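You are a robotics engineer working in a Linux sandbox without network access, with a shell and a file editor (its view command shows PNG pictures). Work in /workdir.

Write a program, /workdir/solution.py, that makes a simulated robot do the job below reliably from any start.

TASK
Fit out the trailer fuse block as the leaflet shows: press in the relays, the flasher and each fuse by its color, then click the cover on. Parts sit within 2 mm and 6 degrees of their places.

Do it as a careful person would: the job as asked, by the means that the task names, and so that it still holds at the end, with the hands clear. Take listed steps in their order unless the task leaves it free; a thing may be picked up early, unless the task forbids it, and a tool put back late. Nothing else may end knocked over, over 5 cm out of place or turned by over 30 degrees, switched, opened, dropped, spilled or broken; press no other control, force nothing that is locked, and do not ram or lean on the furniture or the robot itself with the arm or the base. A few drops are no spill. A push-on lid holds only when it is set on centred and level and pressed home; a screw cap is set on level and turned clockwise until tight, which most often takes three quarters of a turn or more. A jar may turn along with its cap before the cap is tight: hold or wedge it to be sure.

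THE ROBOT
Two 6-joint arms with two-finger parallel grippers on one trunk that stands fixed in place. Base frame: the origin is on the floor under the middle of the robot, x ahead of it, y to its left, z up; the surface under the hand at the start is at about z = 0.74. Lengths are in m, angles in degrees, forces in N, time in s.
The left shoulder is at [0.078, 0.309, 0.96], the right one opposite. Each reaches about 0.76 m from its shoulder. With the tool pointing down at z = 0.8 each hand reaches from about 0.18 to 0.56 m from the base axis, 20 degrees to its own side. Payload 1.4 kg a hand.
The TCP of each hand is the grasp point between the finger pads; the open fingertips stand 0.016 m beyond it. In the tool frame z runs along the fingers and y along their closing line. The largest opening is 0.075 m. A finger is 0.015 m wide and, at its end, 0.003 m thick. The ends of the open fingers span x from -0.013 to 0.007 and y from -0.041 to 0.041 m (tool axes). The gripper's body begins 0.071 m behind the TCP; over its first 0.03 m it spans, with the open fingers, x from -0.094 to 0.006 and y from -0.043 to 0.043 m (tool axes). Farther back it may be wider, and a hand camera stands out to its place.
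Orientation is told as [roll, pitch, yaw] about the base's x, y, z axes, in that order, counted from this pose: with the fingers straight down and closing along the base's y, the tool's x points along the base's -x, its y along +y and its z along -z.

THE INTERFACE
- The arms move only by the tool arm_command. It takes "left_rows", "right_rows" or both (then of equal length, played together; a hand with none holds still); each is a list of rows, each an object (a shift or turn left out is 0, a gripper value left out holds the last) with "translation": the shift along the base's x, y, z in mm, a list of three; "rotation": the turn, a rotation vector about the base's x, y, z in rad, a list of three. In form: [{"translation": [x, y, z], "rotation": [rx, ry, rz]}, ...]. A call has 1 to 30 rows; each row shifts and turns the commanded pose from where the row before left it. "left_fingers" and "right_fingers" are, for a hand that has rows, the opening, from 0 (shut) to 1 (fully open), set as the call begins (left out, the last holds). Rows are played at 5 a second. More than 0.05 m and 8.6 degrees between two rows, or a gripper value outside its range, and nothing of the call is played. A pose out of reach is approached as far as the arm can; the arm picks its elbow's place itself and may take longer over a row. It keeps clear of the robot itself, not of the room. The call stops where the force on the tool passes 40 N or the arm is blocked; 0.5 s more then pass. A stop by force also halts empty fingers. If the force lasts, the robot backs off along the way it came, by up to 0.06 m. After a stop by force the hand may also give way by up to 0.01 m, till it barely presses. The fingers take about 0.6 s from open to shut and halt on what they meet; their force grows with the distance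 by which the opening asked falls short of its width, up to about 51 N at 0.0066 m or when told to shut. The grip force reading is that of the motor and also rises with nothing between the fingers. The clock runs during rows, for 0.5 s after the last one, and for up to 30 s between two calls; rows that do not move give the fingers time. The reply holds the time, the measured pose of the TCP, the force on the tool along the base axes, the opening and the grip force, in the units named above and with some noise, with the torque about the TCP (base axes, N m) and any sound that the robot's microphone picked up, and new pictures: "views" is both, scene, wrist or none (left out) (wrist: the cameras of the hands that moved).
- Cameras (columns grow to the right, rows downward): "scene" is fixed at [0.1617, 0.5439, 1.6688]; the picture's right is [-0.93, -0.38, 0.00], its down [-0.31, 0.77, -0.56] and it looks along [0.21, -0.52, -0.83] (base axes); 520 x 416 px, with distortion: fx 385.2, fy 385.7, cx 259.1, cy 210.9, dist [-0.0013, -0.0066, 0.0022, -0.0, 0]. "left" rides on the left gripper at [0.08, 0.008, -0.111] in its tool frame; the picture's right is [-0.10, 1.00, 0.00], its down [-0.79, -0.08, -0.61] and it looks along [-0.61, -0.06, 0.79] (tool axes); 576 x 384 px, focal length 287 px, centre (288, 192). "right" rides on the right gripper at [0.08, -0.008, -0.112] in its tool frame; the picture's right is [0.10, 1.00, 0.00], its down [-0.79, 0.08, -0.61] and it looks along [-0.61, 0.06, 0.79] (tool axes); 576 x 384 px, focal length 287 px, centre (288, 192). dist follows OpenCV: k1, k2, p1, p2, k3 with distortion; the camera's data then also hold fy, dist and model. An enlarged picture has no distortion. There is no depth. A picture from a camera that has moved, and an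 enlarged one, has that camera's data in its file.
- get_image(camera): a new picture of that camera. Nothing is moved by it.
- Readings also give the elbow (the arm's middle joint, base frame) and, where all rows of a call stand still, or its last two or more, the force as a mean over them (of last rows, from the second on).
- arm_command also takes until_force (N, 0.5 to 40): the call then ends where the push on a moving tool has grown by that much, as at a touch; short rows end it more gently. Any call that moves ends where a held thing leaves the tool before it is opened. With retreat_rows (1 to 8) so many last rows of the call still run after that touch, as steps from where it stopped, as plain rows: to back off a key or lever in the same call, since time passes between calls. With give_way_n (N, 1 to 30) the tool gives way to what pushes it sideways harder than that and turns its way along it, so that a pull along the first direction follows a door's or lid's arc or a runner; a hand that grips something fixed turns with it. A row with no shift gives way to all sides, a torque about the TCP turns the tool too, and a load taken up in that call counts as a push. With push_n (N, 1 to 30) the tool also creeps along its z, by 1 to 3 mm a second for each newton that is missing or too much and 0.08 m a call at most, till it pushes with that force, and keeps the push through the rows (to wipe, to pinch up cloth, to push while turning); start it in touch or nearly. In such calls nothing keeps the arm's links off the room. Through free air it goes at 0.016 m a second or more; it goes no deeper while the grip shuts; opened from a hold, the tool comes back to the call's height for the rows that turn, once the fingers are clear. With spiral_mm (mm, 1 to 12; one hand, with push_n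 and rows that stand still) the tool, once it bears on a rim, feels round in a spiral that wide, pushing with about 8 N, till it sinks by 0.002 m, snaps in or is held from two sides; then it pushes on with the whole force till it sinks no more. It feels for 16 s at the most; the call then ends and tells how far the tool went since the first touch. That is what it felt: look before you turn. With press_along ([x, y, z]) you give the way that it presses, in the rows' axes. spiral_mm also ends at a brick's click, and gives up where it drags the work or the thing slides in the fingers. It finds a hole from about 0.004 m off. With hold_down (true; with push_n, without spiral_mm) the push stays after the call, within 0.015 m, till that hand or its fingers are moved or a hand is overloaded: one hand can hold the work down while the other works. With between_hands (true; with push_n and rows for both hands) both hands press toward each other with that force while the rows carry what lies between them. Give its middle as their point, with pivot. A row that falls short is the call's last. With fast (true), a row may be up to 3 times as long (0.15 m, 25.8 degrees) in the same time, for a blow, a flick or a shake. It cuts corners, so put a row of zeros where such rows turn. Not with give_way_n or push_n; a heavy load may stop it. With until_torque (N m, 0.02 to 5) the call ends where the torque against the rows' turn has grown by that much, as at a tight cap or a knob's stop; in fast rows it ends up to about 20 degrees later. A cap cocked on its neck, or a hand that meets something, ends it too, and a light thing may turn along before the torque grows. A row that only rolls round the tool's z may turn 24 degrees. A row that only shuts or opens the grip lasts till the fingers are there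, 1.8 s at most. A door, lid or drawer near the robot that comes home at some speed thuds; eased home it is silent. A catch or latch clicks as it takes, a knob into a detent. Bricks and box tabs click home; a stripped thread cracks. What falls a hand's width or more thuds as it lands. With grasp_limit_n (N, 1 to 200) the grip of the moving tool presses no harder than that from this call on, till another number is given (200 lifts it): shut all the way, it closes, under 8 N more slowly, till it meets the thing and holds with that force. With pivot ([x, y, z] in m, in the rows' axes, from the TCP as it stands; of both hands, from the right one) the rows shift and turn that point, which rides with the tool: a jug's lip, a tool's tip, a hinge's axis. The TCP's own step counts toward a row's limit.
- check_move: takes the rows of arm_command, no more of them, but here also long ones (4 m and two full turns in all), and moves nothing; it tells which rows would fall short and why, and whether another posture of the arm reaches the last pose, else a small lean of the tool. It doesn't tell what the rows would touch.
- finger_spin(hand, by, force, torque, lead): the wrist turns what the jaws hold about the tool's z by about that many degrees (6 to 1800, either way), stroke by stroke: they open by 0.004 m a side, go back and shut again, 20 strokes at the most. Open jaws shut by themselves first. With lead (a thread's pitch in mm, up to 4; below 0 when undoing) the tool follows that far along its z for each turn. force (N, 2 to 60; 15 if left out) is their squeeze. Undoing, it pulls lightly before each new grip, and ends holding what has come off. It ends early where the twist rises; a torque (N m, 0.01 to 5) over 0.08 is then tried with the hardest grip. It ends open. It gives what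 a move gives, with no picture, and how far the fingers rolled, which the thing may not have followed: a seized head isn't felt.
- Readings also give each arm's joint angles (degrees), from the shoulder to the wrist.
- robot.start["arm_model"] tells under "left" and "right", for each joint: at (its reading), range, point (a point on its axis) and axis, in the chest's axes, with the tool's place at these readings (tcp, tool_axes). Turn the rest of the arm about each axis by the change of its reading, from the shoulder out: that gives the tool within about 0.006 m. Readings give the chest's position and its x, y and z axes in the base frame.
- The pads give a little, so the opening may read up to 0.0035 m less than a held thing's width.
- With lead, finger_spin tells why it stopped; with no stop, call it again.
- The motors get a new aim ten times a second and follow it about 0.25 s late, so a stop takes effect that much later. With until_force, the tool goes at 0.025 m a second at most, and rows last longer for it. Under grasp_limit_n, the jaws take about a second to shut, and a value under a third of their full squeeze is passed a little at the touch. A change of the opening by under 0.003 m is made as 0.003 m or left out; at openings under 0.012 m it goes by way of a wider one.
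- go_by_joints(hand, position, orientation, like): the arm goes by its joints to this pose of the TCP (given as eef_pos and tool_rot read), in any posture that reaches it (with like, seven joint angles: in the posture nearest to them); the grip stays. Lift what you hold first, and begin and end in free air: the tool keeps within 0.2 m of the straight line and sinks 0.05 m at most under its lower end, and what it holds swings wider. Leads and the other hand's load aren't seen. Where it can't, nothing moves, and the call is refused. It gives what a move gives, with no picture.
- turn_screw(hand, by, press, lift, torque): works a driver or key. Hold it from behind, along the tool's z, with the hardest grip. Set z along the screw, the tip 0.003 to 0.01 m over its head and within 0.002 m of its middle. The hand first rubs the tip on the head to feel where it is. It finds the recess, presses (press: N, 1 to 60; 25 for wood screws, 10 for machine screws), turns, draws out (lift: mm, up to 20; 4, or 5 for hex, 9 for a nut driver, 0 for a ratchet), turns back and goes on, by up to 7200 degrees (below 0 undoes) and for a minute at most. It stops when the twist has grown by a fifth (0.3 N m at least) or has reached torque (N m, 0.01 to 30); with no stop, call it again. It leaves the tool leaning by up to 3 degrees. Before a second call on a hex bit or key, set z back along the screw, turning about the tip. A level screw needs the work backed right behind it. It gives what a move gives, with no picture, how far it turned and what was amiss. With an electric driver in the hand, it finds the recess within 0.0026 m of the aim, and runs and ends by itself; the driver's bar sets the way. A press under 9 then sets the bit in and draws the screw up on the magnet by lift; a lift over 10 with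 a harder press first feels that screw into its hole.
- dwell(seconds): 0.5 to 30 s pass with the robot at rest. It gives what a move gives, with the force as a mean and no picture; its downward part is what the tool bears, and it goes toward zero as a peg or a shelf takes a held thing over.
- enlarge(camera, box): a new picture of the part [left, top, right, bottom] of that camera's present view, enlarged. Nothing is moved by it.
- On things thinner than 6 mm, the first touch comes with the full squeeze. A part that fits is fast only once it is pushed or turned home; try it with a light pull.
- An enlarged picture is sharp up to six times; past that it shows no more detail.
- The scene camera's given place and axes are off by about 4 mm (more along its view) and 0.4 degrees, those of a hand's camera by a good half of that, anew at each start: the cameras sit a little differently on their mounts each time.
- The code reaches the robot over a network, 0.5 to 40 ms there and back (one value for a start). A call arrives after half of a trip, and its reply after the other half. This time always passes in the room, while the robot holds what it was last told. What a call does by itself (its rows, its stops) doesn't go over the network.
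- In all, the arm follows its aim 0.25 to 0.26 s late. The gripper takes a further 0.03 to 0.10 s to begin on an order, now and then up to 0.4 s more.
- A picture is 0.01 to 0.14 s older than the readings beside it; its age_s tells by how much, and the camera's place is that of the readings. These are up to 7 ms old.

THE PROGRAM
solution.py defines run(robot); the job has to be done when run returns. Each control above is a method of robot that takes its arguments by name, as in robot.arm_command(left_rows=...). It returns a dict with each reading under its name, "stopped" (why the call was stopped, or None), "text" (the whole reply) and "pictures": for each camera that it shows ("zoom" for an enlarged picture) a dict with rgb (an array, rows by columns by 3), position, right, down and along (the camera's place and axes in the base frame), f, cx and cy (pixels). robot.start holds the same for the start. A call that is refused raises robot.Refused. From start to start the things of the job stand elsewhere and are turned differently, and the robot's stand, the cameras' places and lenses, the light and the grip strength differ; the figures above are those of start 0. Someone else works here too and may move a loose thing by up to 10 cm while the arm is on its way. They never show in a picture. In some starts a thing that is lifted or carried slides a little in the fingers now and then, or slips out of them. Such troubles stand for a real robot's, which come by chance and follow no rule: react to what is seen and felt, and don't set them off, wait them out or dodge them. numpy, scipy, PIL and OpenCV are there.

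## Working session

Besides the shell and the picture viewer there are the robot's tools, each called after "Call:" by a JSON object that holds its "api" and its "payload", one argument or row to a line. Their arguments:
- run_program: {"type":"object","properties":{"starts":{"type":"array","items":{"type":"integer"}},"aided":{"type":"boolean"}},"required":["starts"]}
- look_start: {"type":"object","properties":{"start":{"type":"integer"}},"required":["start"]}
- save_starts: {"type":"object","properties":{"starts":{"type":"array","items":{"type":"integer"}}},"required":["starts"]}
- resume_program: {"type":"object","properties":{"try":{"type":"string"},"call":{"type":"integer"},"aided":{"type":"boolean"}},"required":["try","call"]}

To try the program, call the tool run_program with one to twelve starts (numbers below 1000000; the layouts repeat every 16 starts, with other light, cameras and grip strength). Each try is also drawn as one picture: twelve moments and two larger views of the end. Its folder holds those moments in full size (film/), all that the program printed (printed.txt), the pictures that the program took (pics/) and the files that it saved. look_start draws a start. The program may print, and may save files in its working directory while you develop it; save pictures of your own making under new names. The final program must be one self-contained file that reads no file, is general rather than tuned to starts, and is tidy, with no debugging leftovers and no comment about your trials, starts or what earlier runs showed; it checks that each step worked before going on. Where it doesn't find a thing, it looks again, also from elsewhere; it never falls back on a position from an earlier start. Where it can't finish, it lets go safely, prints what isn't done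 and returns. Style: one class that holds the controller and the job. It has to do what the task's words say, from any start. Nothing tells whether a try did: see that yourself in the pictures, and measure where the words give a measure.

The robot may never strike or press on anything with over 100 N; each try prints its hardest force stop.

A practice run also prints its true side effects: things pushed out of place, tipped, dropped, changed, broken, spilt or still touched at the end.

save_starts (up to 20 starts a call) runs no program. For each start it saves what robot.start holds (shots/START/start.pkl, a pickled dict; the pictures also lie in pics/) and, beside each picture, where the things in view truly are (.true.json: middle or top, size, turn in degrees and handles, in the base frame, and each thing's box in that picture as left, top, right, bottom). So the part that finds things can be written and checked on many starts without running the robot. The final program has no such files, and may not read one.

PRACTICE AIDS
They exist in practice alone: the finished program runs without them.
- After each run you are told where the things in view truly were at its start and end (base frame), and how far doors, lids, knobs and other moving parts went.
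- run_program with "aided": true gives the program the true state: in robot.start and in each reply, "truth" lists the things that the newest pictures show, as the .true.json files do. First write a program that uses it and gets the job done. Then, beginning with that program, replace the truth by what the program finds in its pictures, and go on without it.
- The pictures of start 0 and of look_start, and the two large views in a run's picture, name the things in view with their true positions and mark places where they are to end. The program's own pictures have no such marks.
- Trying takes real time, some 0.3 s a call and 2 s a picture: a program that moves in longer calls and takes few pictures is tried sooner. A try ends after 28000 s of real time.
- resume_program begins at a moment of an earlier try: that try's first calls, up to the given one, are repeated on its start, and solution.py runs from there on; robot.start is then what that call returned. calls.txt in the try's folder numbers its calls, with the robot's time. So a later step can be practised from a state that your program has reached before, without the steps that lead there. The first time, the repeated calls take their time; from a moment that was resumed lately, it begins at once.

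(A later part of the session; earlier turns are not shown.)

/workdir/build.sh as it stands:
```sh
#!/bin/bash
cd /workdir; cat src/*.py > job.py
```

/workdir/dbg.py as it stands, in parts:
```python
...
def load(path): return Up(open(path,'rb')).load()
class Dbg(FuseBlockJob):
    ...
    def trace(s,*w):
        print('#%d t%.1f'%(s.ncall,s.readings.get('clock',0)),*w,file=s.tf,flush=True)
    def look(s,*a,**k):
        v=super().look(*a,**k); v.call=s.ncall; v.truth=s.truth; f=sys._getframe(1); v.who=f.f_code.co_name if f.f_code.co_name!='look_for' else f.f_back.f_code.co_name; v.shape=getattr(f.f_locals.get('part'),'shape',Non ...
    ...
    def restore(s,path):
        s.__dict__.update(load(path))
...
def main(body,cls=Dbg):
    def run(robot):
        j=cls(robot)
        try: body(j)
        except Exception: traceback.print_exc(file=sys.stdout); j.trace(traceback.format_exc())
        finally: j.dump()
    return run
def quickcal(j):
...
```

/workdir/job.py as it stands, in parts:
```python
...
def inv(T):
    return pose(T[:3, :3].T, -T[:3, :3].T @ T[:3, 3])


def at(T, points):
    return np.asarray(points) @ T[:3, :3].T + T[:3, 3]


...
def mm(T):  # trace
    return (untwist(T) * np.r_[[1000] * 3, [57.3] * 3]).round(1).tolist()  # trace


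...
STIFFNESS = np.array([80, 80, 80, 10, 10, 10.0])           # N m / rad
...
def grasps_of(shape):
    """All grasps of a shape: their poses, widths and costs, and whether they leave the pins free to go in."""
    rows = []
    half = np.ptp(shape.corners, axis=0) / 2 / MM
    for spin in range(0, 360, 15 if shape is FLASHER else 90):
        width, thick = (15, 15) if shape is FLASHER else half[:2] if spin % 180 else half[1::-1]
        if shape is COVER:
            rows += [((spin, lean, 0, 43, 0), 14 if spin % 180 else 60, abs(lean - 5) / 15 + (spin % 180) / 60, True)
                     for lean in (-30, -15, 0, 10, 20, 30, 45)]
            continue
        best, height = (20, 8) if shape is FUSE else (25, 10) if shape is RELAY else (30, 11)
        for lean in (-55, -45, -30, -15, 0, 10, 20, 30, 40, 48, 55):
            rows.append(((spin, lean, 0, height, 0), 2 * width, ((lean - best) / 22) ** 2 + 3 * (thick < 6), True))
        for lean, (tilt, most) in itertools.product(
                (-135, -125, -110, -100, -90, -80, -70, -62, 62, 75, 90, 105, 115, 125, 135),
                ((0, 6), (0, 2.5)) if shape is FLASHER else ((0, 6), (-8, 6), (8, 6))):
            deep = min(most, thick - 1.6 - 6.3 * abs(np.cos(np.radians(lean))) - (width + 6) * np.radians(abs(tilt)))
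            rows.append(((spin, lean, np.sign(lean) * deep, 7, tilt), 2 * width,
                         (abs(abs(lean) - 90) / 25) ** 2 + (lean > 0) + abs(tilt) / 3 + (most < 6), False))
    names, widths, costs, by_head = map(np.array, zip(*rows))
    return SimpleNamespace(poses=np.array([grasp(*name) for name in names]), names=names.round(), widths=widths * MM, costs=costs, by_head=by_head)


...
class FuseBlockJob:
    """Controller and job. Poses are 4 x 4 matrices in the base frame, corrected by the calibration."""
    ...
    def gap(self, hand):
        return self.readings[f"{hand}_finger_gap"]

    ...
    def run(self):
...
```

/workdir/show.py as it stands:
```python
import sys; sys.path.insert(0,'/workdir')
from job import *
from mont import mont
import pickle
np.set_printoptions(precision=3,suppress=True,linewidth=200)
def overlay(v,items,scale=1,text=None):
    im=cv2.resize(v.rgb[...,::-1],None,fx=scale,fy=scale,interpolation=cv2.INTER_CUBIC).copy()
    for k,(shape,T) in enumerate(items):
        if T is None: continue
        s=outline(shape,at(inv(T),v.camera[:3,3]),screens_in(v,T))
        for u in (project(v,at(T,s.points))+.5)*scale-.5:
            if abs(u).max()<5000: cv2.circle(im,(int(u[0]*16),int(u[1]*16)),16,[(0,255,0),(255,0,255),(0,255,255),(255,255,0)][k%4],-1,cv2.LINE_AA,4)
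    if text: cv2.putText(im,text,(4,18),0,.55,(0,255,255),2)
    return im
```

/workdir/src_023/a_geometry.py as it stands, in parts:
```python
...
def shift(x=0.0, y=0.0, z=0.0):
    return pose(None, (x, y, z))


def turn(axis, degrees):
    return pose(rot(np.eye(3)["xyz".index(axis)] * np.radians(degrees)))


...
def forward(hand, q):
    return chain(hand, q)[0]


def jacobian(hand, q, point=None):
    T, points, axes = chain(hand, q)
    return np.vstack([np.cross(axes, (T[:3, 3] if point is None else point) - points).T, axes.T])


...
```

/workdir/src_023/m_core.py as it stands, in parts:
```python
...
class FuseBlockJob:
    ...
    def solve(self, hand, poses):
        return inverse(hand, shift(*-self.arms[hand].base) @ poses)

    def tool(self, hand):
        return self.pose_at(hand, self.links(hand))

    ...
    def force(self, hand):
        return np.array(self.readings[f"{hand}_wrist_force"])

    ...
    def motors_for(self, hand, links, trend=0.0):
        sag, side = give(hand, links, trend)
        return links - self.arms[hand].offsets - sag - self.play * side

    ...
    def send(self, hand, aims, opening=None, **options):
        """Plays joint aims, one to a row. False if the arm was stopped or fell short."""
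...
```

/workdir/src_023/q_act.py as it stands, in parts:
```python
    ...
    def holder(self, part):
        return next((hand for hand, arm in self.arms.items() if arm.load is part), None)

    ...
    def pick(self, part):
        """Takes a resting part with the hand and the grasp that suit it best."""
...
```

```bash
cd /workdir; cat src/c_room.py src/d_parts.py
```

```text
# ---------------------------------------------------------------- room for the hands

def box(T, size):
    return SimpleNamespace(pose=T, inverse=inv(T), half=np.asarray(size, float) / 2, top=T[2, 3] + size[2] / 2)


def shape_box(shape, T):
    low, high = shape.corners.min(0), shape.corners.max(0)
    return box(T @ shift(*(low + high) / 2), high - low)


def block_box(block):
    return box(block @ shift(z=-BLOCK_HEIGHT), (0.113, 0.219, 2 * BLOCK_HEIGHT))


def box_distance(one, points):
    out = abs(at(one.inverse, points)) - one.half
    return np.linalg.norm(np.maximum(out, 0), axis=-1) + np.minimum(out.max(-1), 0)


def beside_box(one, point):
    """How far a point is outside a box's footprint; below zero inside."""
    return (abs(at(one.inverse, point)) - one.half)[:2].max()


def finger_balls():
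    balls = []
    for z, back in ((14.5, -6), (8, -12), (0, -19), (-10, -29), (-20, -40), (-30, -54), (-40, -71), (-50, -88),
                    (-66, -88)):
        radius = 1.5 + 0.105 * (14.5 - z)
        front = 5 + 0.06 * (16 - z) - radius
        for x in np.linspace(front, back, int((front - back) / (6 + radius)) + 2):
            balls += [(x, s * radius, z, radius) for s in (-1, 1)]
    return np.array(balls) * MM


FINGER_BALLS = finger_balls()
BODY_BALLS = np.array([(x, y, -86, 16) for x in (-80, -44, -8) for y in (-30, 0, 30)]
                      + [(-44, 0, -120, 34), (-44, 0, -166, 48), (88, 0, -120, 24), (50, 0, -128, 12),
                         (15, 0, -130, 12)]) * MM
LINK_BALLS = 12
TABLE = box(shift(0.5, 0, TABLE_Z - 0.1), (3, 3, 0.2))
CLUTTER = box(shift(z=0.04) @ TABLE.pose, 2 * TABLE.half)       # as high as the parts that haven't been noticed
STAND = [box(shift(0.04, 0, 0.83), (0.26, 0.89, 0.085))] + [box(shift(0.06, y, 0.95), (0.13, 0.12, 0.3))
                                                            for y in (-0.3, 0.3)]
LEAFLET_LEAN = 25


def hand_balls(gap):
    """Balls (x, y, z, radius) in the tool's frame that fill the fingers, the gripper and its camera."""
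    return np.vstack([FINGER_BALLS + np.sign(FINGER_BALLS) * [0, gap / 2, 0, 0], BODY_BALLS])


def part_balls(shape):
    points = np.vstack([shape.hull, shape.points[shape.piece == 0][::6]]) if shape is COVER else shape.hull
    return np.c_[points, np.full(len(points), MM)]


def link_balls(hand, q):
    joints = chain(hand, q)[1]
    return np.array([(*(a + (b - a) * t), 0.05) for a, b in zip(joints[1:4], joints[2:5]) for t in (0.25, 0.5, 0.75, 1)])


def moved(T, balls):
    return np.c_[at(T, balls[:, :3]), balls[:, 3]]


def placed(poses, balls):
    """The centres of the balls for each of a stack of poses."""
    return balls[:, :3] @ poses[:, :3, :3].transpose(0, 2, 1) + poses[:, None, :3, 3]


def ball_distance(first, second):
    return (cdist(first[:, :3], second[:, :3]) - first[:, 3:] - second[:, 3]).min()


def clearances(hand, poses, balls, boxes):
    """For a stack of tool poses, the distance of the hand and the wrist from each box, up to 5 cm."""
    along = poses[:, :3, 2]
    wrist = poses[:, :3, 3] - LINKS[5, 0] * along + LINKS[5, 2] * poses[:, :3, 0]
    across = unit(np.cross([0, 0, 1.0], wrist - SHOULDER * [1, -SIDE[hand], 1]))
    normal = unit(np.cross(along, across))
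    motors = np.stack([wrist + 0.06 * normal, wrist - LINKS[3, 0] * np.cross(across, normal)], 1)
    centres, radii = np.concatenate([placed(poses, balls), motors], 1), np.r_[balls[:, 3], 0.04, 0.05]
    out = np.full((len(poses), len(boxes)), 0.05)
    for k, one in enumerate(boxes):
        near = box_distance(one, poses[:, :3, 3] - 0.11 * along) < 0.25
        out[near, k] = (box_distance(one, centres[near]) - radii).min(1, initial=0.05)
    return out


def clearance(hand, poses, balls, boxes):
    return clearances(hand, poses, balls, boxes).min(1)


def clearance_of(shape, T, boxes):
    """The least distance of a part from the boxes."""
    own = shape_box(shape, T)
    points = at(own.pose, np.mgrid[-1:1:5j, -1:1:9j, -1:1:3j].reshape(3, -1).T * own.half)
    return min(box_distance(one, points).min() for one in boxes)

# ---------------------------------------------------------------- the parts
# A part's frame is the block's when it is seated, with its origin in the middle of the body's underside.

def slab(half_x, half_y, low, high, bevel=0.0, x=0.0):
    """The corners, in mm, of a box with bevelled edges."""
    half = np.array([half_x, half_y, (high - low) / 2])
    return [(x, 0, (high + low) / 2) + signs * (half - bevel * cut)
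            for signs in itertools.product((-1, 1), repeat=3) for cut in 1 - np.eye(3)]


def drum(*levels):
    return [(r * np.cos(a), r * np.sin(a), z) for r, z in levels for a in np.arange(32) * np.pi / 16]


def blade(x, y, width, length, crosswise=False):
    corners = [(s * (width / 2 - cut), t * 0.5, z) for cut, z in ((0, 0), (0, 1.8 - length), (1.45, -length))
               for s in (-1, 1) for t in (-1, 1)]
    return [(x + (b if crosswise else a), y + (a if crosswise else b), z) for a, b, z in corners]


def planes_of(corners):
    return np.unique(ConvexHull(np.array(corners) * MM).equations.round(6), axis=0)


def solids(pieces, spacing=1.5):
    """A shape of convex pieces (material, corners in mm): their planes, and points along their edges."""
    rows, planes = [], []
    for index, (_, corners) in enumerate(pieces):
        hull = ConvexHull(np.unique(np.round(corners, 4), axis=0) * MM)
        planes.append(planes_of(corners))
        for face, corner in itertools.product(range(len(hull.simplices)), range(3)):
            other = hull.neighbors[face, corner]
            first, second = hull.equations[[face, other], :3]
            if other > face and first @ second < 0.9995:
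                a, b = hull.points[np.delete(hull.simplices[face], corner)]
                count = int(np.linalg.norm(b - a) / (spacing * MM) + 0.3)
                rows += [np.r_[a + (b - a) * (k + 0.5) / count, unit(b - a), first, second, index] for k in range(count)]
    rows, corners = np.array(rows), np.vstack([corners for _, corners in pieces]) * MM
    extreme = (corners @ np.array(list(itertools.product((-1, 0.01, 1), repeat=3))).T).argmax(0)
    return SimpleNamespace(points=rows[:, :3], tangents=rows[:, 3:6], faces=rows[:, 6:12].reshape(-1, 2, 3),
                           piece=rows[:, 12].astype(int), planes=planes, pieces=pieces,
                           material=np.array([material for material, _ in pieces]),
                           corners=corners, hull=corners[np.unique(extreme)], pins=-corners[:, 2].min(),
                           middle=np.array([0, 0, corners[:, 2].max() / 2]))


FUSE = solids([("colour", slab(14.5, 4.05, 0, 19.7, 0.6)), ("colour", slab(14.55, 4.45, 18.5, 21.65, 0.6))]
              + [("blade", blade(x, 0, 8.1, 12.5)) for x in (-8.15, 8.15)])
RELAY = solids([("black", slab(14, 14, 0, 26.1, 1.35)), ("white", slab(1.9, 11.8, 26.1, 26.6, x=-10.0)),
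                ("blade", blade(8, 0, 6.45, 10.9, True))]
               + [("blade", blade(x, y, 6.45, 10.9)) for x, y in ((-1, -8.4), (-1, 8.4), (-7, 0))])
FLASHER = solids([("black", drum((15.2, 0), (15.2, 3.1))), ("can", drum((15, 3.1), (15, 27), (12, 30)))]
                 + [("blade", blade(0, y, 6.45, 10.9)) for y in (-6, 6)])
COVER = solids([("glass", slab(55.5, 108.5, -13, 37)), ("black", slab(6.6, 29.8, 37, 59, 1.4))], spacing=3)


def pierced(planes, points, towards):
    """Whether the rays from the points in the given directions pass through the convex piece."""
    height, rate = points @ planes[:, :3].T + planes[:, 3], towards @ planes[:, :3].T
    meet = -height / np.where(abs(rate) < 1e-9, 1e-9, rate)
    return np.where(rate < 0, meet, 0).max(1) < np.where(rate >= 0, meet, 9).min(1)


def outline(shape, eye, screens=()):
    """The points of the shape's outline that an eye sees, with the edge's direction and its outward normal.

    All is in the shape's frame; screens are the planes of other convex things that may hide it."""
    towards = unit(eye - shape.points)
    facing = (shape.faces * towards[:, None]).sum(2) > 0
    index = np.flatnonzero(facing[:, 0] != facing[:, 1])
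    points, tangents, towards, piece = shape.points[index], shape.tangents[index], towards[index], shape.piece[index]
    normals = unit(np.cross(tangents, towards))
    normals *= np.sign((normals * shape.faces[index].sum(1)).sum(1))[:, None]
    beside, seen = points + normals * 0.3 * MM, np.linalg.norm(np.cross(tangents, towards), axis=1) > 0.3
    for k, planes in enumerate(shape.planes):
        alike = (shape.material[piece] == shape.material[k]) & (piece != k)
        seen &= ~(pierced(planes, points + towards * MM, towards) & (piece != k))
        seen &= ~(pierced(planes, beside + towards * 0.1, -towards) & alike)
    for planes in screens:
        seen &= ~pierced(planes, points + towards * MM, towards)
    return SimpleNamespace(points=points[seen], tangents=tangents[seen], normals=normals[seen], piece=piece[seen],
                           material=shape.material[piece[seen]])


FINGERS = {side: planes_of([(x, side * y, z) for z, front, back, thick in ((16, 5.1, -6.5, 3), (-55, 10, -85, 18))
                            for x in (front, back) for y in (0, thick)]) for side in (-1, 1)}
GRIPPER = planes_of(slab(54, 54, -110, -56, x=-42))
SOCKET = planes_of(slab(40, 40, -20, -0.3))
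```

```bash
cd /workdir; cat > final.py <<'EOF'
"""job.py -> final_solution.py without tracing"""
import ast,re,subprocess
subprocess.run('./build.sh',shell=True)
src=open('job.py').read(); lines=src.split('\n'); tree=ast.parse(src); drop=set()
for n in ast.walk(tree):
    if isinstance(n,ast.Expr) and isinstance(n.value,ast.Call) and getattr(n.value.func,'attr','')=='trace':
        drop|=set(range(n.lineno,n.end_lineno+1))
    if isinstance(n,ast.FunctionDef) and n.name=='trace': drop|=set(range(n.lineno-1,n.end_lineno+1))
out='\n'.join(l for k,l in enumerate(lines,1) if k not in drop and '# trace' not in l)
out=out.replace(', names=names.round()','')
out=re.sub(r'\n{4,}','\n\n\n',out)
out=re.sub(r'\n+(\n# -{20,})',r'\n\n\1',out)
out=re.sub(r'\n+(\n    # -{20,})',r'\n\1',out)
out=out.rstrip()+'\n\n\ndef run(robot):\n    FuseBlockJob(robot).run()\n'
assert 'trace' not in out and 'mm(' not in out, [l for l in out.split('\n') if 'trace' in l or 'mm(' in l]
compile(out,'x','exec'); open('final_solution.py','w').write(out); print(len(out.split('\n')),'lines')
EOF
python3 final.py; python3 -m pyflakes final_solution.py 2>&1 | head; cat tv.sh; cat sm.py; cat mock.py
```

```text
1958 lines
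python3.13: No module named pyflakes
#!/bin/bash
# tv.sh RUN from to : trace without nudges
awk -v a=${2:-0} -v b=${3:-99999} '{n=substr($1,2)+0} n>=a && n<=b' runs/$1/trace.txt | grep -vE "nudge|calibrated|CHECK" | sed -E 's/np\.float64\(([^)]*)\)/\1/g; s/  +/ /g; s/, /,/g' | cut -c1-${4:-170}
import sys,re,glob
for d in sorted(sum((glob.glob('runs/'+a+'*') for a in sys.argv[1:]),[])):
    out=[]; line=''; last=None; t0=0
    for l in open(d+'/trace.txt'):
        l=re.sub(r'np\.float64\(([^)]*)\)',r'\1',l); w=l.split()
        if not l.startswith('#') or len(w)<3: 
            if l.strip(): line+=' '+l.strip()[:80]
            continue
        k=w[2]; s=None; nums=lambda x:[float(v) for v in re.findall(r'-?\d+\.?\d*',x)]
        if k=='CHECKPOINT': t=float(w[1][1:]); out.append(f'{w[3][:4]} {w[0]} {t-t0:.0f}s:'+line); line=''; t0=t; continue
        if k=='plan': i=[i for i,x in enumerate(w) if x in('left','right') and re.match(r'[\d.]+|inf',w[i-1])][0]; s='P'+w[i-1].split('.')[0]+w[i][0]
        elif k=='identify': s='i' if 'None' in l or nums(l.split('(')[1])[0]<.33 else 'I'
        elif k=='meeting': s='M'+w[3].split('.')[0]
        elif k=='staging': s='S'+w[3].split('.')[0]
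        elif k=='shut': s='g'+w[3][0]+'%.0f'%max(map(abs,nums(l.split('off')[1])[:3]))
        elif k=='entered?': v=nums(l.split('?')[1]); s='E' if v[2]<-2 else 'e(%.0f,%.0f,%.0f)'%tuple(v)
        elif 'heard' in l and k!='SETBACK': s='*'+l.split('heard:')[1].strip("'] \n")
        elif k=='SETBACK': s=f'[{w[0]} '+' '.join(w[4+(w[4] in('fuse','relay')):])[:22]+']'
        elif k=='stopped': s=f'<{w[0]} stop '+' '.join(w[4:])[:30]+'>'
        elif k=='still': s='~'
        elif k=='travel' and 'False' in l: s='X'
        if s and not (k=='SETBACK' and last==s.split(' ',1)[1]): line+=' '+s
        if s: last=s.split(' ',1)[1] if k=='SETBACK' else None
    print(d[5:]); [print('  ',o[:400]) for o in out+([line] if line else [])]
"""kinematic stand-in: exercises the logic without pictures. usage: mock.py variant layouts..."""
import sys,time,pickle,traceback
import job
from job import *
import t27
np.set_printoptions(precision=4,suppress=True,linewidth=220)
class Rob:
    class Refused(Exception): pass
    def __init__(s,st):
        s.q={h:np.delete(st[h+'_joint angles'],2) for h in HANDS}; s.aim={h:forward(h,s.q[h]) for h in HANDS}; s.gap={h:.075 for h in HANDS}; s.t=0; s.start=s.reply()
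    def reply(s,text=''):
        r=dict(stopped=None,text=text,clock=s.t)
        for h in HANDS:
            T=forward(h,s.q[h]); r.update({h+'_eef_pos':T[:3,3],h+'_tool_rot':Rotation.from_matrix((T@DOWN)[:3,:3]).as_euler('xyz',degrees=True),h+'_joint angles':np.insert(s.q[h],2,0),h+'_finger_gap':s.gap[h],h+'_wrist_force':[0,0,0]})
        return r
    def go_by_joints(s,hand,position,orientation):
        s.aim[hand]=pose(Rotation.from_euler('xyz',orientation,degrees=True).as_matrix(),position)@DOWN; return s.reply()
    def arm_command(s,**k):
        for h in HANDS:
            if h+'_fingers' in k: s.gap[h]=k[h+'_fingers']*.075 or s.j.arms[h].width-.001
            for row in k.get(h+'_rows',[]):
                T=s.aim[h]; s.aim[h]=T=pose(rot(row['rotation'])@T[:3,:3],T[:3,3]+np.array(row['translation'])*MM); a=inverse(h,T); s.t+=.2
                if not joint_room(a)>-.01: return s.reply('falls short')
                F=FRICTION+DRAG*abs(weight_on(h,s.q[h])); s.q[h]=a-np.clip(a-s.q[h],-F,F)
        s.t+=.5; return s.reply()
    def get_image(s,camera): return dict(s.reply(),pictures={k:dict(rgb=np.zeros((384,576,3),np.uint8),f=287,cx=288,cy=192) for k in(camera,'zoom')})
    def enlarge(s,camera,box): return s.get_image(camera)
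job.track=lambda v,p,T,d,r: SimpleNamespace(pose=T,rating=.7)
job.recognise=lambda v,p,pt,r: None
class J(FuseBlockJob):
    def trace(s,*w):
        print('t%.0f'%s.robot.t,*w,file=s.tf,flush=True)
        if w[0] in('plan','meeting','staging'): s.log.append(w[0][0]+(('%.0f'%w[2]+w[3][0]) if w[0]=='plan' else '%.0f'%w[1]))
        if w[0] in('SETBACK','stopped'): s.log.append('!'+str(w[2])[:22])
    def sight_seat(s,p,b): return s.block
    def push(s,f): return f>=13
    def search(s,p):
        p.n=getattr(p,'n',0)+1
        if p.n>2: raise LookupError('lost')
        p.pose=p.was
    def pick(s,p): p.was=p.pose; super().pick(p)
    def fit(s,p): s.log.append('| '+p.name[:3]); super().fit(p)
    def get_ready(s):
        for h in HANDS: s.follow(h,s.swing(h,s.tool(h),REST[h]))
if __name__=='__main__':
  var=int(sys.argv[1])
  for L in map(int,sys.argv[2:]):
    f=t27.fake(L); r=Rob(f.robot.start); j=J(r); r.j=j; j.tf=open(f'v/mock{L}.txt','w'); j.log=[]
    j.block,j.leaflet,j.racks,j.parts=f.block,f.leaflet,f.racks,f.parts
    for p in j.parts: p.pose=p.all[var%len(p.all)]
    t0=time.time()
    import io,contextlib
    o=io.StringIO()
    try:
        with contextlib.redirect_stdout(o): j.run()
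    except Exception: traceback.print_exc()
    print(L,*j.log,o.getvalue().splitlines()[-1:],'sim %.0f real %.0f'%(r.t,time.time()-t0),flush=True)
```

```bash
cd /workdir; python3 sm.py 023; ls runs | tail -8; ls runs/023_start69
```

```text
023_start66
   cal #44 66s:
   benc #94 76s: I I I I I I I I I I
   left #170 81s: P6l gl1 Minf S1 P0r gr1 E *snap <#160 stop stopped in row 2 (right hand):> <#162 stop stopped in row 5 (right hand):>
   righ #241 75s: P8l gl1 M3 gr0 E *snap
   flas #434 147s: P5r gr1 E <#286 stop stopped in row 2 (right hand):> e(0,-6,4) e(0,2,5) E <#346 stop stopped in row 2 (right hand):> <#348 stop stopped in row 5 (right hand):> <#350 stop stopped in row 5 (right hand):> e(-7,0,4) E <#397 stop stopped in row 2 (right hand):> <#399 stop stopped in row 5 (right hand):> <#401 stop stopped in row 5 (right hand):> [#405 it doesn't go in] E *snap
   red #517 83s: P13l [#455 the grasp missed] P8l gl1 M2 gr1 E *snap
   gree #652 111s: P5l [#532 the grasp missed] P5l [#538 the grasp missed] P6l gl1 M3 gr0 e(3,2,0) e(2,2,0) e(-5,-1,0) E *snap
   yell #713 61s: P5l gl1 M2 gr1 E *snap
   purp #777 66s: P5l gl2 M3 gr1 E *snap
   blue #841 61s: P3l gl2 M1 gr1 E *snap
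   oran #905 58s: P3l gl2 M1 gr1 E *snap
   cove #950 37s: P1r gr1 E *snap
023_start69
   cal #42 63s:
   benc #105 98s: I I I I I I I I i I i i I
   left #173 77s: P8l gl1 M4 gr2 E *snap
   righ #244 84s: P8l gl1 M2 gr2 E *snap
   flas #331 135s: P5l i [#249 it isn't where it was ] I P10r gr1 S1 P1r P1r gr1 E *snap
   red #409 74s: P5l gl2 M1 gr1 e(1,0,2) E *snap
   gree #470 62s: P5l gl1 M1 gr1 E *snap
   yell #531 60s: P3l gl1 M1 gr1 E *snap
    P0r gr1 <#546 stop stopped in row 4 (right hand):> [#546 the way to the block i] <#549 stop stopped in row 6 (right hand):> [#549 the way to the block i] <#552 stop stopped in row 5 (right hand):> [#552 the way to the block i] <#555 stop stopped in row 6 (right hand):> [#555 the way to the block i] <#558 stop stopped in row 6 (right hand):> [#558 the way to the block i] <#561 stop stopped in row 
023_start70
   cal #42 62s:
   benc #96 78s: I I I I I I I I I i i I
   left #184 86s: P7l gl1 M3 gr0 e(2,2,0) E *snap
   righ #226 37s: P0r gr1 E *snap
   flas #292 68s: P3l gl0 M1 gr1 E *snap
   red #433 134s: P9r gr0 S4 P3l gl1 M1 gr1 e(0,-2,-1) E e(-0,-0,-1) E *snap
   gree #511 74s: P3l gl1 M1 gr1 e(-3,0,-0) E *snap
   yell #571 58s: P4l gl1 M1 gr1 E *snap
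   purp #636 72s: P4l gl1 M2 gr2 E *snap
   blue #698 60s: P5l gl0 M1 gr2 E *snap
   oran #767 68s: P4l gl3 M1 gr1 E *snap
   cove #811 36s: P0r gr1 E *snap
023_start79
   cal #42 62s:
   benc #97 89s: I I I I I I I I I I
   left #169 77s: P4l P6l gl3 M3 gr0 E *snap <#159 stop stopped in row 2 (right hand):> <#161 stop stopped in row 5 (right hand):>
   righ #215 42s: P1r gr2 E <#203 stop stopped in row 2 (right hand):> *snap <#205 stop stopped in row 5 (right hand):> <#207 stop stopped in row 5 (right hand):>
   flas #342 156s: P7r gr0 S2 P1r P8r gr1 S2 P2r gr0 e(-3,-1,0) E *snap <#334 stop stopped in row 2 (right hand):>
   red #484 135s: P12r gr1 S7 P7l <#377 stop stopped in row 1 (left hand): > [#380 the grasp missed] P8l gl2 M1 gr1 e(4,1,3) e(3,-2,1) E *snap
   gree #665 187s: P5l gl2 M2 [#516 the right hand couldn'] M2 gr1 Sinf P1r P12r gr1 S7 P7l gl1 M2 gr2 e(-4,-2,0) E *snap
   yell #744 76s: P4l gl1 M2 gr1 e(3,1,0) E *snap
   purp #916 166s: P14r [#765 the grasp missed] P15r [#778 the grasp missed] P16r [#791 the grasp missed] P16r [#805 the grasp missed] P16r gr1 [#820 the grasp missed] P17r P14r gr1 S7 P6l gl3 M1 gr2 E *snap
   blue #975 59s: P5l gl1 M1 gr1 E *snap
   oran #1088 92s: P8l gl1 M1 gr1 e(1,-0,2) e(2,0,1) e(6,1,0) E *snap
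   cove #1179 74s: P10r gr2 S2 P1r gr2 E *snap <#1170 stop stopped in row 2 (right hand):>
022_start64
022_start65
022_start67
022_start68
023_start66
023_start69
023_start70
023_start79
calls.txt
film
film.png
pics
printed.txt
solution.py
state_bench.pkl
state_cal.pkl
state_end.pkl
state_flasher.pkl
state_green.pkl
state_left.pkl
state_red.pkl
state_right.pkl
state_yellow.pkl
trace.txt
views.pkl
```

```bash
cd /workdir; ./tv.sh 023_start69 531 552 200; cat ov2.py; python3 ov2.py 023_start69 2 1 531-546
```

```text
#531 t652.2 seated? yellow fuse (0.8,[-0.1,-0.1,0.4,-0.5,0.1,0.1])
#531 t652.2 plan purple fuse 0.2 right 6 [ 0. 20. 0. 8. 0.] 0.0229
#531 t652.2 travel right [0.373 0.007 0.826] ways 1 rows 3 spare 0.007 0.022 True
#533 t656.0 sight purple fuse right (0.7,[2.0,0.9,0.3,0.9,-0.3,0.0])
#533 t656.0 fresh (0.72,[2.1,0.9,0.3,1.7,1.6,-180.0])
#535 t658.4 sight purple fuse right (0.67,[-0.2,0.2,-0.4,0.4,-0.2,0.1])
#536 t659.3 approach right 0.023 [-1.3 -0.6 -0.2]
#537 t660.0 approach right 0.017 [-0.4 -0.2 -0.4]
#538 t660.0 sight purple fuse right (0.6,[0.4,-0.1,0.2,0.1,-0.0,-0.1])
#539 t660.9 approach right 0.011 [-0.2 0.6 0.4]
#540 t661.7 approach right 0.006 [ 0.8 -1.1 -0.5]
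#541 t662.4 approach right 0 [-0.5 -0.1 -1.2]
#542 t663.6 shut right 0.0082 off [-0.9,0.1,-1.0,-0.1,-0.2,0.2]
#545 t665.7 hold right (0.44,[-0.5,0.1,15.3,-0.1,-1.2,-0.1]) (0.53,[-0.8,0.1,15.5,-0.2,-3.5,-0.2])
#545 t665.7 seating [0.1 inf] [0.0229 0. ]
#545 t665.7 travel right [ 0.47 -0.261 0.846] ways 3 rows 13 spare 0.003 -0.034 True
#546 t667.3 stopped right stopped in row 4 (right hand): the force on the tool passed its limit at 58 N (the readings are from after the stop); the commanded pose is now the measured one []
#546 t667.3 SETBACK purple fuse the way to the block is barred
#547 t667.3 hold right None None
#547 t667.3 seating [0.1 inf] [0.0229 0. ]
#547 t667.3 travel right [ 0.47 -0.261 0.846] ways 3 rows 13 spare 0.003 -0.035 True
#549 t669.9 stopped right stopped in row 6 (right hand): the force on the tool passed its limit at 54 N (the readings are from after the stop); the commanded pose is now the measured one []
#549 t669.9 SETBACK purple fuse the way to the block is barred
#550 t669.9 hold right None None
#550 t669.9 seating [0.1 inf] [0.0229 0. ]
#550 t669.9 travel right [ 0.47 -0.261 0.846] ways 3 rows 13 spare 0.003 -0.034 True
#552 t672.5 stopped right stopped in row 5 (right hand): the force on the tool passed its limit at 51 N (the readings are from after the stop); the commanded pose is now the measured one []
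#552 t672.5 SETBACK purple fuse the way to the block is barred
# ov2.py RUN cols scale call call ...
from dbg import *
from show import overlay,mont
import glob
d=glob.glob(f'runs/{sys.argv[1]}')[0]; V=load(d+'/views.pkl'); ims=[]
for a in sys.argv[4:]:
    lo,hi=map(int,(a+'-'+a).split('-')[:2])
    for v in V:
        if lo<=v.call<=hi:
            f=getattr(v,'fit',None); ims.append(overlay(v,[(v.shape,f.pose)] if f else [],1,'%d %s %s %s'%(v.call,v.hand[0],v.who,'%.2f'%f.rating if f else '')))
print(len(ims)); mont(ims,int(sys.argv[2]),float(sys.argv[3]))
5
```

View /workdir/v/a.png

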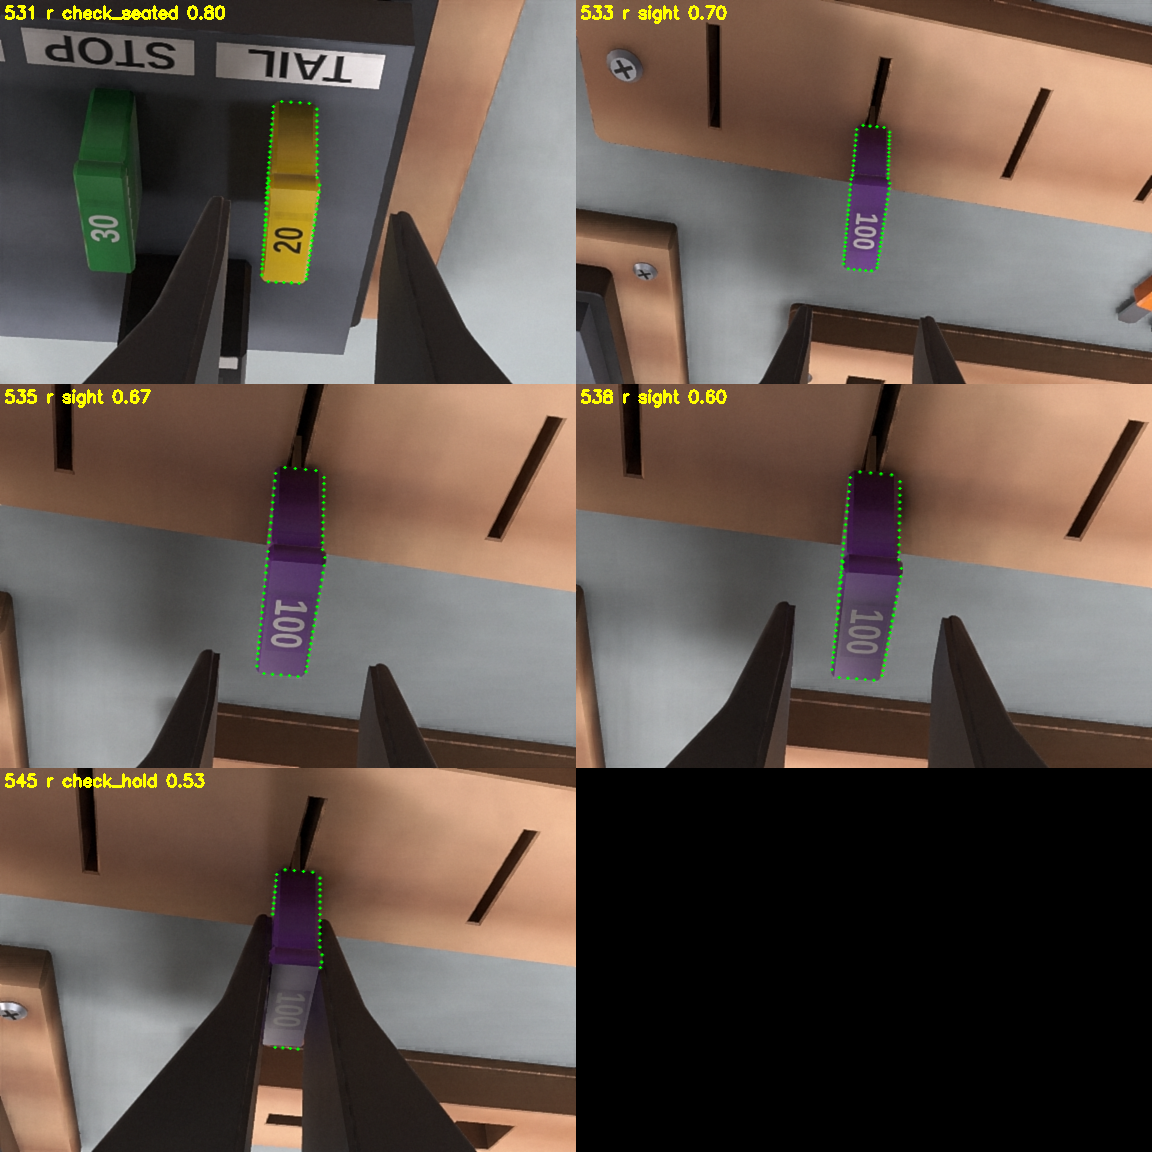

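```bash
cd /workdir; cat > solution.py <<'EOF'
import sys; sys.path.insert(0,'/workdir')
from dbg import *
def body(j):
    j.restore('/workdir/runs/023_start69/state_bench.pkl')
    part=[p for p in j.parts if p.name.startswith('purple')][0]
    w=j.withdraw; j.withdraw=lambda *a,**k: None
    j.pick(part); j.withdraw=w
    h=j.holder(part); arm=j.arms[h]; T0=j.tool(h); P=T0@arm.held
    def state(tag):
        t=[t for t in j.truth or [] if 'purple' in str(t.get('name',''))]
        j.trace(tag,mm(inv(P)@j.tool(h)@arm.held),j.force(h),j.gap(h),t[:1])
    def pull(F,R,rows=2):
        rise=(j.tool(h)@arm.held)[2,3]-P[2,3]
        goal=shift(z=max(rise,0))@P@R@inv(arm.held); q=j.solve(h,goal)
        m=j.motors_for(h,q); J=jacobian(h,m,at(forward(h,m)@arm.held,[0,0,0]))
        return j.send(h,[m+np.degrees(J[2]*F/STIFFNESS)]*rows)
    free=lambda:(j.tool(h)@arm.held)[2,3]-P[2,3]>0.022
    for k in range(3):
        pull(25,np.eye(4),15); state('steady')
    for ax,a in(('z',8),('y',8),('x',10),('x',20),('x',30)):
        for k in range(4):
            if free(): break
            pull(22,turn(ax,a*(-1)**k),3); state(f'{ax}{a*(-1)**k}')
        if not free(): pull(22,np.eye(4),3); state('mid'); j.look(h,P[:3,3],3)
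    j.look(h,P[:3,3],2); state('end')
run=main(body)
EOF
```

```text
(no output)
```

Call:
{"api": "resume_program", "payload": {
  "try": "023_start69",
  "call": 105,
  "aided": true
}}

```text
start 69: the program crashed; ended at 227 s after 45 calls; force stops 0; side effects: none; picture: runs/024_start69/film.png
truly, at the start (base frame, m): maxi fuse middle [0.289, 0.106, 0.744], turned 0.0 degrees; maxi fuse middle [0.365, 0.227, 0.744], turned -142.0 degrees; maxi fuse middle [0.384, -0.112, 0.744], turned 73.0 degrees; maxi fuse middle [0.428, 0.125, 0.744], turned -14.0 degrees; maxi fuse middle [0.305, 0.205, 0.744], turned -102.0 degrees; maxi fuse middle [0.383, 0.005, 0.763], turned -85.0 degrees; cube relay middle [0.469, 0.228, 0.754], turned -165.0 degrees; cube relay middle [0.584, 0.11, 0.754], turned -156.0 degrees; flasher can middle [0.533, 0.024, 0.755], turned -105.0 degrees; fuse cover middle [0.422, -0.45, 0.776], turned -18.0 degrees
truly, at the end (base frame, m): maxi fuse middle [0.289, 0.106, 0.744], turned 0.0 degrees; maxi fuse middle [0.365, 0.227, 0.744], turned -142.0 degrees; maxi fuse middle [0.384, -0.112, 0.744], turned 73.0 degrees; maxi fuse middle [0.428, 0.125, 0.744], turned -14.0 degrees; maxi fuse middle [0.305, 0.205, 0.744], turned -102.0 degrees; maxi fuse middle [0.383, 0.003, 0.767], turned -87.0 degrees; cube relay middle [0.469, 0.228, 0.754], turned -165.0 degrees; cube relay middle [0.584, 0.11, 0.754], turned -156.0 degrees; flasher can middle [0.533, 0.024, 0.755], turned -105.0 degrees; fuse cover middle [0.361, -0.524, 0.776], turned -18.0 degrees; fuse leaflet middle [0.76, 0.043, 0.873], turned -90.0 degrees
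Traceback (most recent call last):
  File "/workdir/dbg.py", line 50, in run
    finally: j.dump()
             ~~~~~~^^
  File "/workdir/dbg.py", line 42, in dump
    dump(s.views,'views.pkl'); dump(s.state(),'state_end.pkl')
                               ~~~~^^^^^^^^^^^^^^^^^^^^^^^^^^^
  File "/workdir/dbg.py", line 12, in dump
    with open(path,'wb') as f: Pk(f).dump(o)
                               ~~~~~~~~~~^^^
TypeError: cannot pickle 'TextIOWrapper' instances
```

```bash
cd /workdir; ./tv.sh 024_start69 0 999 220 | tail -32; python3 ov2.py 024_start69 3 0.7 15-99
```

```text
#12 t177.7 shut right 0.0082 off [-0.5,1.2,-0.6,-0.2,-0.1,0.0]
#13 t181.6 steady [4.2,0.4,5.1,-0.1,-1.0,-0.2] [ -2. -2.4 -20.5] 0.0082 []
#14 t185.2 steady [4.2,0.0,5.5,-0.3,-1.0,-0.2] [ -1.2 -1.2 -23.5] 0.0082 []
#15 t188.7 steady [4.4,-0.1,6.5,-0.3,-1.0,-0.2] [ -1.7 0.1 -21.3] 0.0082 []
#16 t190.4 stopped right stopped in row 3 (right hand): the arm was blocked; the commanded pose is now the measured one []
#16 t190.4 z8 [0.4,0.4,3.2,-0.5,-0.1,3.4] [-0.6 0.1 -3.6] 0.0085 []
#18 t192.7 z-8 [3.6,0.2,6.7,0.6,-1.0,-5.5] [ -1.9 -2.3 -21.1] 0.0082 []
#19 t194.0 z8 [4.7,0.9,9.3,-0.5,-1.0,4.7] [ -2.4 0.8 -17.1] 0.0085 []
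#20 t195.4 z-8 [4.7,-0.9,10.2,0.4,-1.3,-5.7] [ -2. -1.9 -19.5] 0.0082 []
#21 t196.5 mid [5.1,-0.1,10.9,0.0,-1.2,-1.8] [ -0.2 0.3 -21. ] 0.0078 []
#23 t198.0 y8 [1.5,0.5,10.9,-0.2,5.6,-0.2] [ -2.2 -2.9 -26.4] 0.0078 []
#24 t200.0 stopped right stopped in row 5 (right hand): the arm was blocked; the commanded pose is now the measured one []
#24 t200.0 y-8 [3.9,-0.2,9.0,-0.4,-7.3,-0.1] [ 1.7 1.5 -4.1] 0.0078 []
#26 t202.1 y8 [1.5,0.2,12.1,-0.2,5.9,-0.1] [ -3.9 -2.6 -24.6] 0.0078 []
#27 t204.2 stopped right stopped in row 5 (right hand): the arm was blocked; the commanded pose is now the measured one []
#27 t204.2 y-8 [3.3,-0.3,10.1,-0.7,-7.0,-0.0] [ 0.3 1. -4. ] 0.0078 []
#29 t206.5 mid [5.1,0.4,13.7,-0.1,-3.0,-0.2] [ -2.7 -3.1 -24. ] 0.0078 []
#31 t208.4 stopped right stopped in row 4 (right hand): the arm was blocked; the commanded pose is now the measured one []
#31 t208.4 x10 [1.0,-0.1,11.0,7.6,0.3,0.0] [-0.1 0.3 -0.9] 0.0082 []
#33 t210.7 x-10 [3.1,-0.7,15.1,-8.5,-0.8,-0.1] [ -1.9 -3.8 -25.4] 0.0078 []
#34 t212.9 stopped right stopped in row 6 (right hand): the arm was blocked; the commanded pose is now the measured one []
#34 t212.9 x10 [1.0,0.0,12.8,7.8,-0.3,-0.1] [ 1.5 0.1 -2.4] 0.0078 []
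#36 t215.2 x-10 [3.2,-0.4,16.6,-8.3,-1.2,-0.0] [ -0.9 -2.9 -25.8] 0.0078 []
#37 t216.6 mid [4.8,0.8,17.9,-2.0,-1.0,-0.1] [ 0.7 1.5 -19.4] 0.0078 []
#39 t218.9 stopped right stopped in row 6 (right hand): the arm was blocked; the commanded pose is now the measured one []
#39 t218.9 x20 [1.1,-0.7,15.9,18.1,0.3,-0.1] [0.5 1.9 0.1] 0.0082 []
#41 t221.6 x-20 [1.6,-1.9,20.6,-18.9,0.2,0.0] [ -2.7 -5.1 -24. ] 0.0082 []
#42 t224.5 stopped right stopped in row 9 (right hand): the arm was blocked; the commanded pose is now the measured one []
#42 t224.5 x20 [1.2,-1.2,19.3,17.6,0.0,0.5] [-1.1 0.7 -0.9] 0.0078 []
#44 t227.2 stopped right stopped in row 7 (right hand): the held thing left the tool; the commanded pose is now the measured one []
#44 t227.2 x-20 [38.5,2.5,95.9,-19.5,-10.9,-0.4] [-1. -1.7 0. ] 0.0 []
#45 t227.2 end [38.5,2.5,95.9,-19.5,-10.9,-0.4] [-1. -1.7 0. ] 0.0 []
4
```

View /workdir/v/a.png

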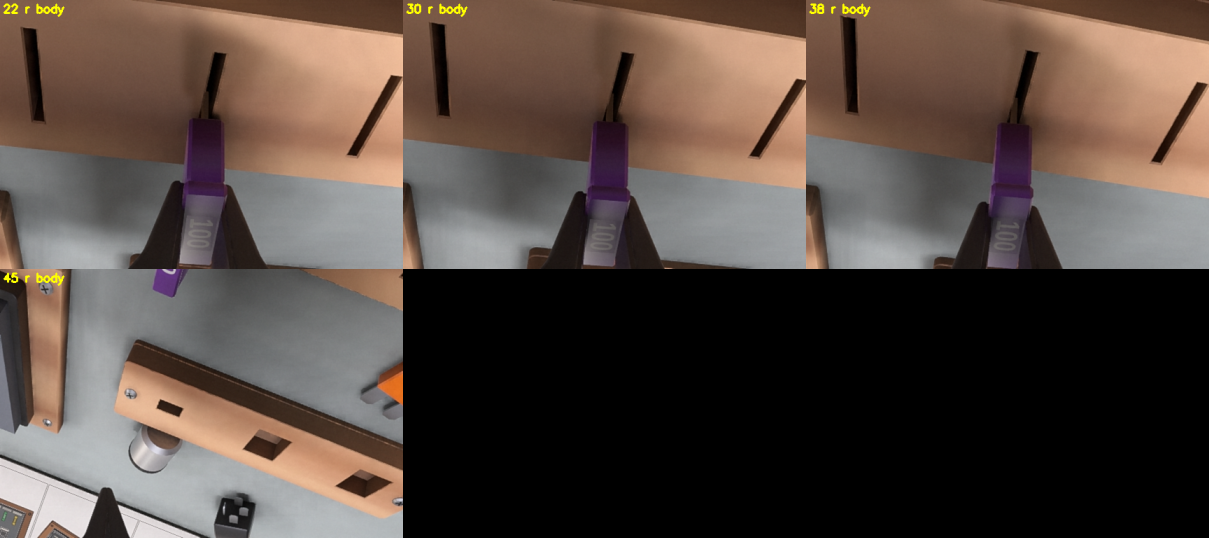

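```bash
cd /workdir; cat > t36.py <<'EOF'
from dbg import *
V=load(sys.argv[1]+'/views.pkl')
for v in V:
    print(v.call,v.who,[{k:x for k,x in t.items() if k in('middle','turn','turned','size','axes','tilt')} for t in v.truth if 'fuse' in t['name'] and abs(t['middle'][0]-.383)<.03 and abs(t['middle'][1]-.005)<.03][:1])
print(V[-1].truth[0])
S=load('runs/023_start69/state_bench.pkl')
for r in S['racks']: print(mm(r.pose),r.half,r.top)
print(mm(S['block']))
EOF
python3 t36.py runs/024_start69; grep -n "def find_racks" -A32 src/f_bench.py
```

```text
100:def find_racks(wood, block):
101-    """Boxes where the racks' outlines cover the most of the chart's votes for wood."""
102-    wood, racks = np.where(ON_BOARD, -1, wood).astype(np.float32), []
103-    for size in RACK_SIZES:
104-        span = np.mgrid[-70:71, -70:71, 0:1].transpose(1, 2, 3, 0)[:, :, 0] * CELL
105-        best = (0,)
106-        for angle in range(-90, 90, 2):
107-            cover = cv2.filter2D(wood, -1, (box_distance(box(turn("z", angle), size), span) < 0).astype(np.float32))
108-            best = max(best, (cover.max(), angle, np.unravel_index(cover.argmax(), cover.shape)))
109-        if best[0] > 0.2 * size[0] * size[1] / CELL ** 2:
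110-            racks.append(box(block @ shift(*CHART[best[2]]) @ shift(z=-RACK_HEIGHT / 2) @ turn("z", best[1]), size))
111-            wood[box_distance(racks[-1], at(block, CHART)) < 0.005] = -1
112-    return racks
113-
114-
115-LEAFLET_FEET = np.array([shift(x, 0.24, -BLOCK_HEIGHT) @ turn("z", angle)
116-                         for x in np.arange(0.04, 0.2, 0.004) for angle in range(-20, 21, 2)])
117-
118-
119-def leaflet_votes(view, block):
120-    """For each pose that the leaflet's foot may have, how much of it has bare table before it and paper behind."""
121-    probes = np.mgrid[-0.012:0.0121:0.008, -0.18:0.181:0.01, 0:1].reshape(3, -1).T
122-    points = placed(block @ LEAFLET_FEET, probes)
123-    red = np.log(sample(view.rgb[..., 0].astype(np.float32), project(view, points)) + 5).reshape(len(points), 4, -1)
124-    seen = unhidden(view, points.reshape(-1, 3)).reshape(red.shape).all(1)
125-    step = red[:, 2] - red[:, :2].max(1) - abs(red[:, 0] - red[:, 1])
126-    return (np.clip(step / 0.1, 0, 1) * seen).sum(1)
127-
128-
129-def attitudes(shape, whole=False):
130-    """The ways in which a part can rest on a flat top; those that look alike only once, unless whole."""
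131-    spins = range(0, 360 if whole or shape is RELAY else 180, 30 if shape is FLASHER else 90)
132-    lying = [turn("x", 90) @ turn("z", spin) for spin in spins] * (shape is not COVER)Traceback (most recent call last):
  File "/workdir/t36.py", line 4, in <module>
    print(v.call,v.who,[{k:x for k,x in t.items() if k in('middle','turn','turned','size','axes','tilt')} for t in v.truth if 'fuse' in t['name'] and abs(t['middle'][0]-.383)<.03 and abs(t['middle'][1]-.005)<.03][:1])
                                                                                                                                                          ~^^^^^^^^^^
KeyError: 'middle'
```

```bash
cd /workdir; cat > t36.py <<'EOF'
from dbg import *
V=load(sys.argv[1]+'/views.pkl')
print([t for t in V[-2].truth if 'maxi' in t['name']][0])
for v in V:
    print(v.call,v.who,[{k:x for k,x in t.items() if k not in('name','size','box','boxes')} for t in v.truth if 'maxi' in t['name'] and abs(t['middle'][0]-.383)<.03 and abs(t['middle'][1]-.005)<.03][:1])
S=load('runs/023_start69/state_bench.pkl')
for r in S['racks']: print(mm(r.pose),r.half,r.top)
print(mm(S['block']))
EOF
python3 t36.py runs/024_start69 | cut -c1-400; grep -n "RACK_SIZES =\|RACK_HEIGHT =" src/*.py
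```

```text
{'name': 'maxi fuse', 'centre': [0.289, 0.106, 0.744], 'size': [0.009, 0.029, 0.034], 'yaw': 0.0, 'tilt': 88, 'foot_top_z': [0.739, 0.749]}
src/f_bench.py:6:RACK_SIZES = ((0.048, 0.25, RACK_HEIGHT), (0.046, 0.19, RACK_HEIGHT))Traceback (most recent call last):
  File "/workdir/t36.py", line 5, in <module>
    print(v.call,v.who,[{k:x for k,x in t.items() if k not in('name','size','box','boxes')} for t in v.truth if 'maxi' in t['name'] and abs(t['middle'][0]-.383)<.03 and abs(t['middle'][1]-.005)<.03][:1])
                                                                                                                                            ~^^^^^^^^^^
KeyError: 'middle'
```

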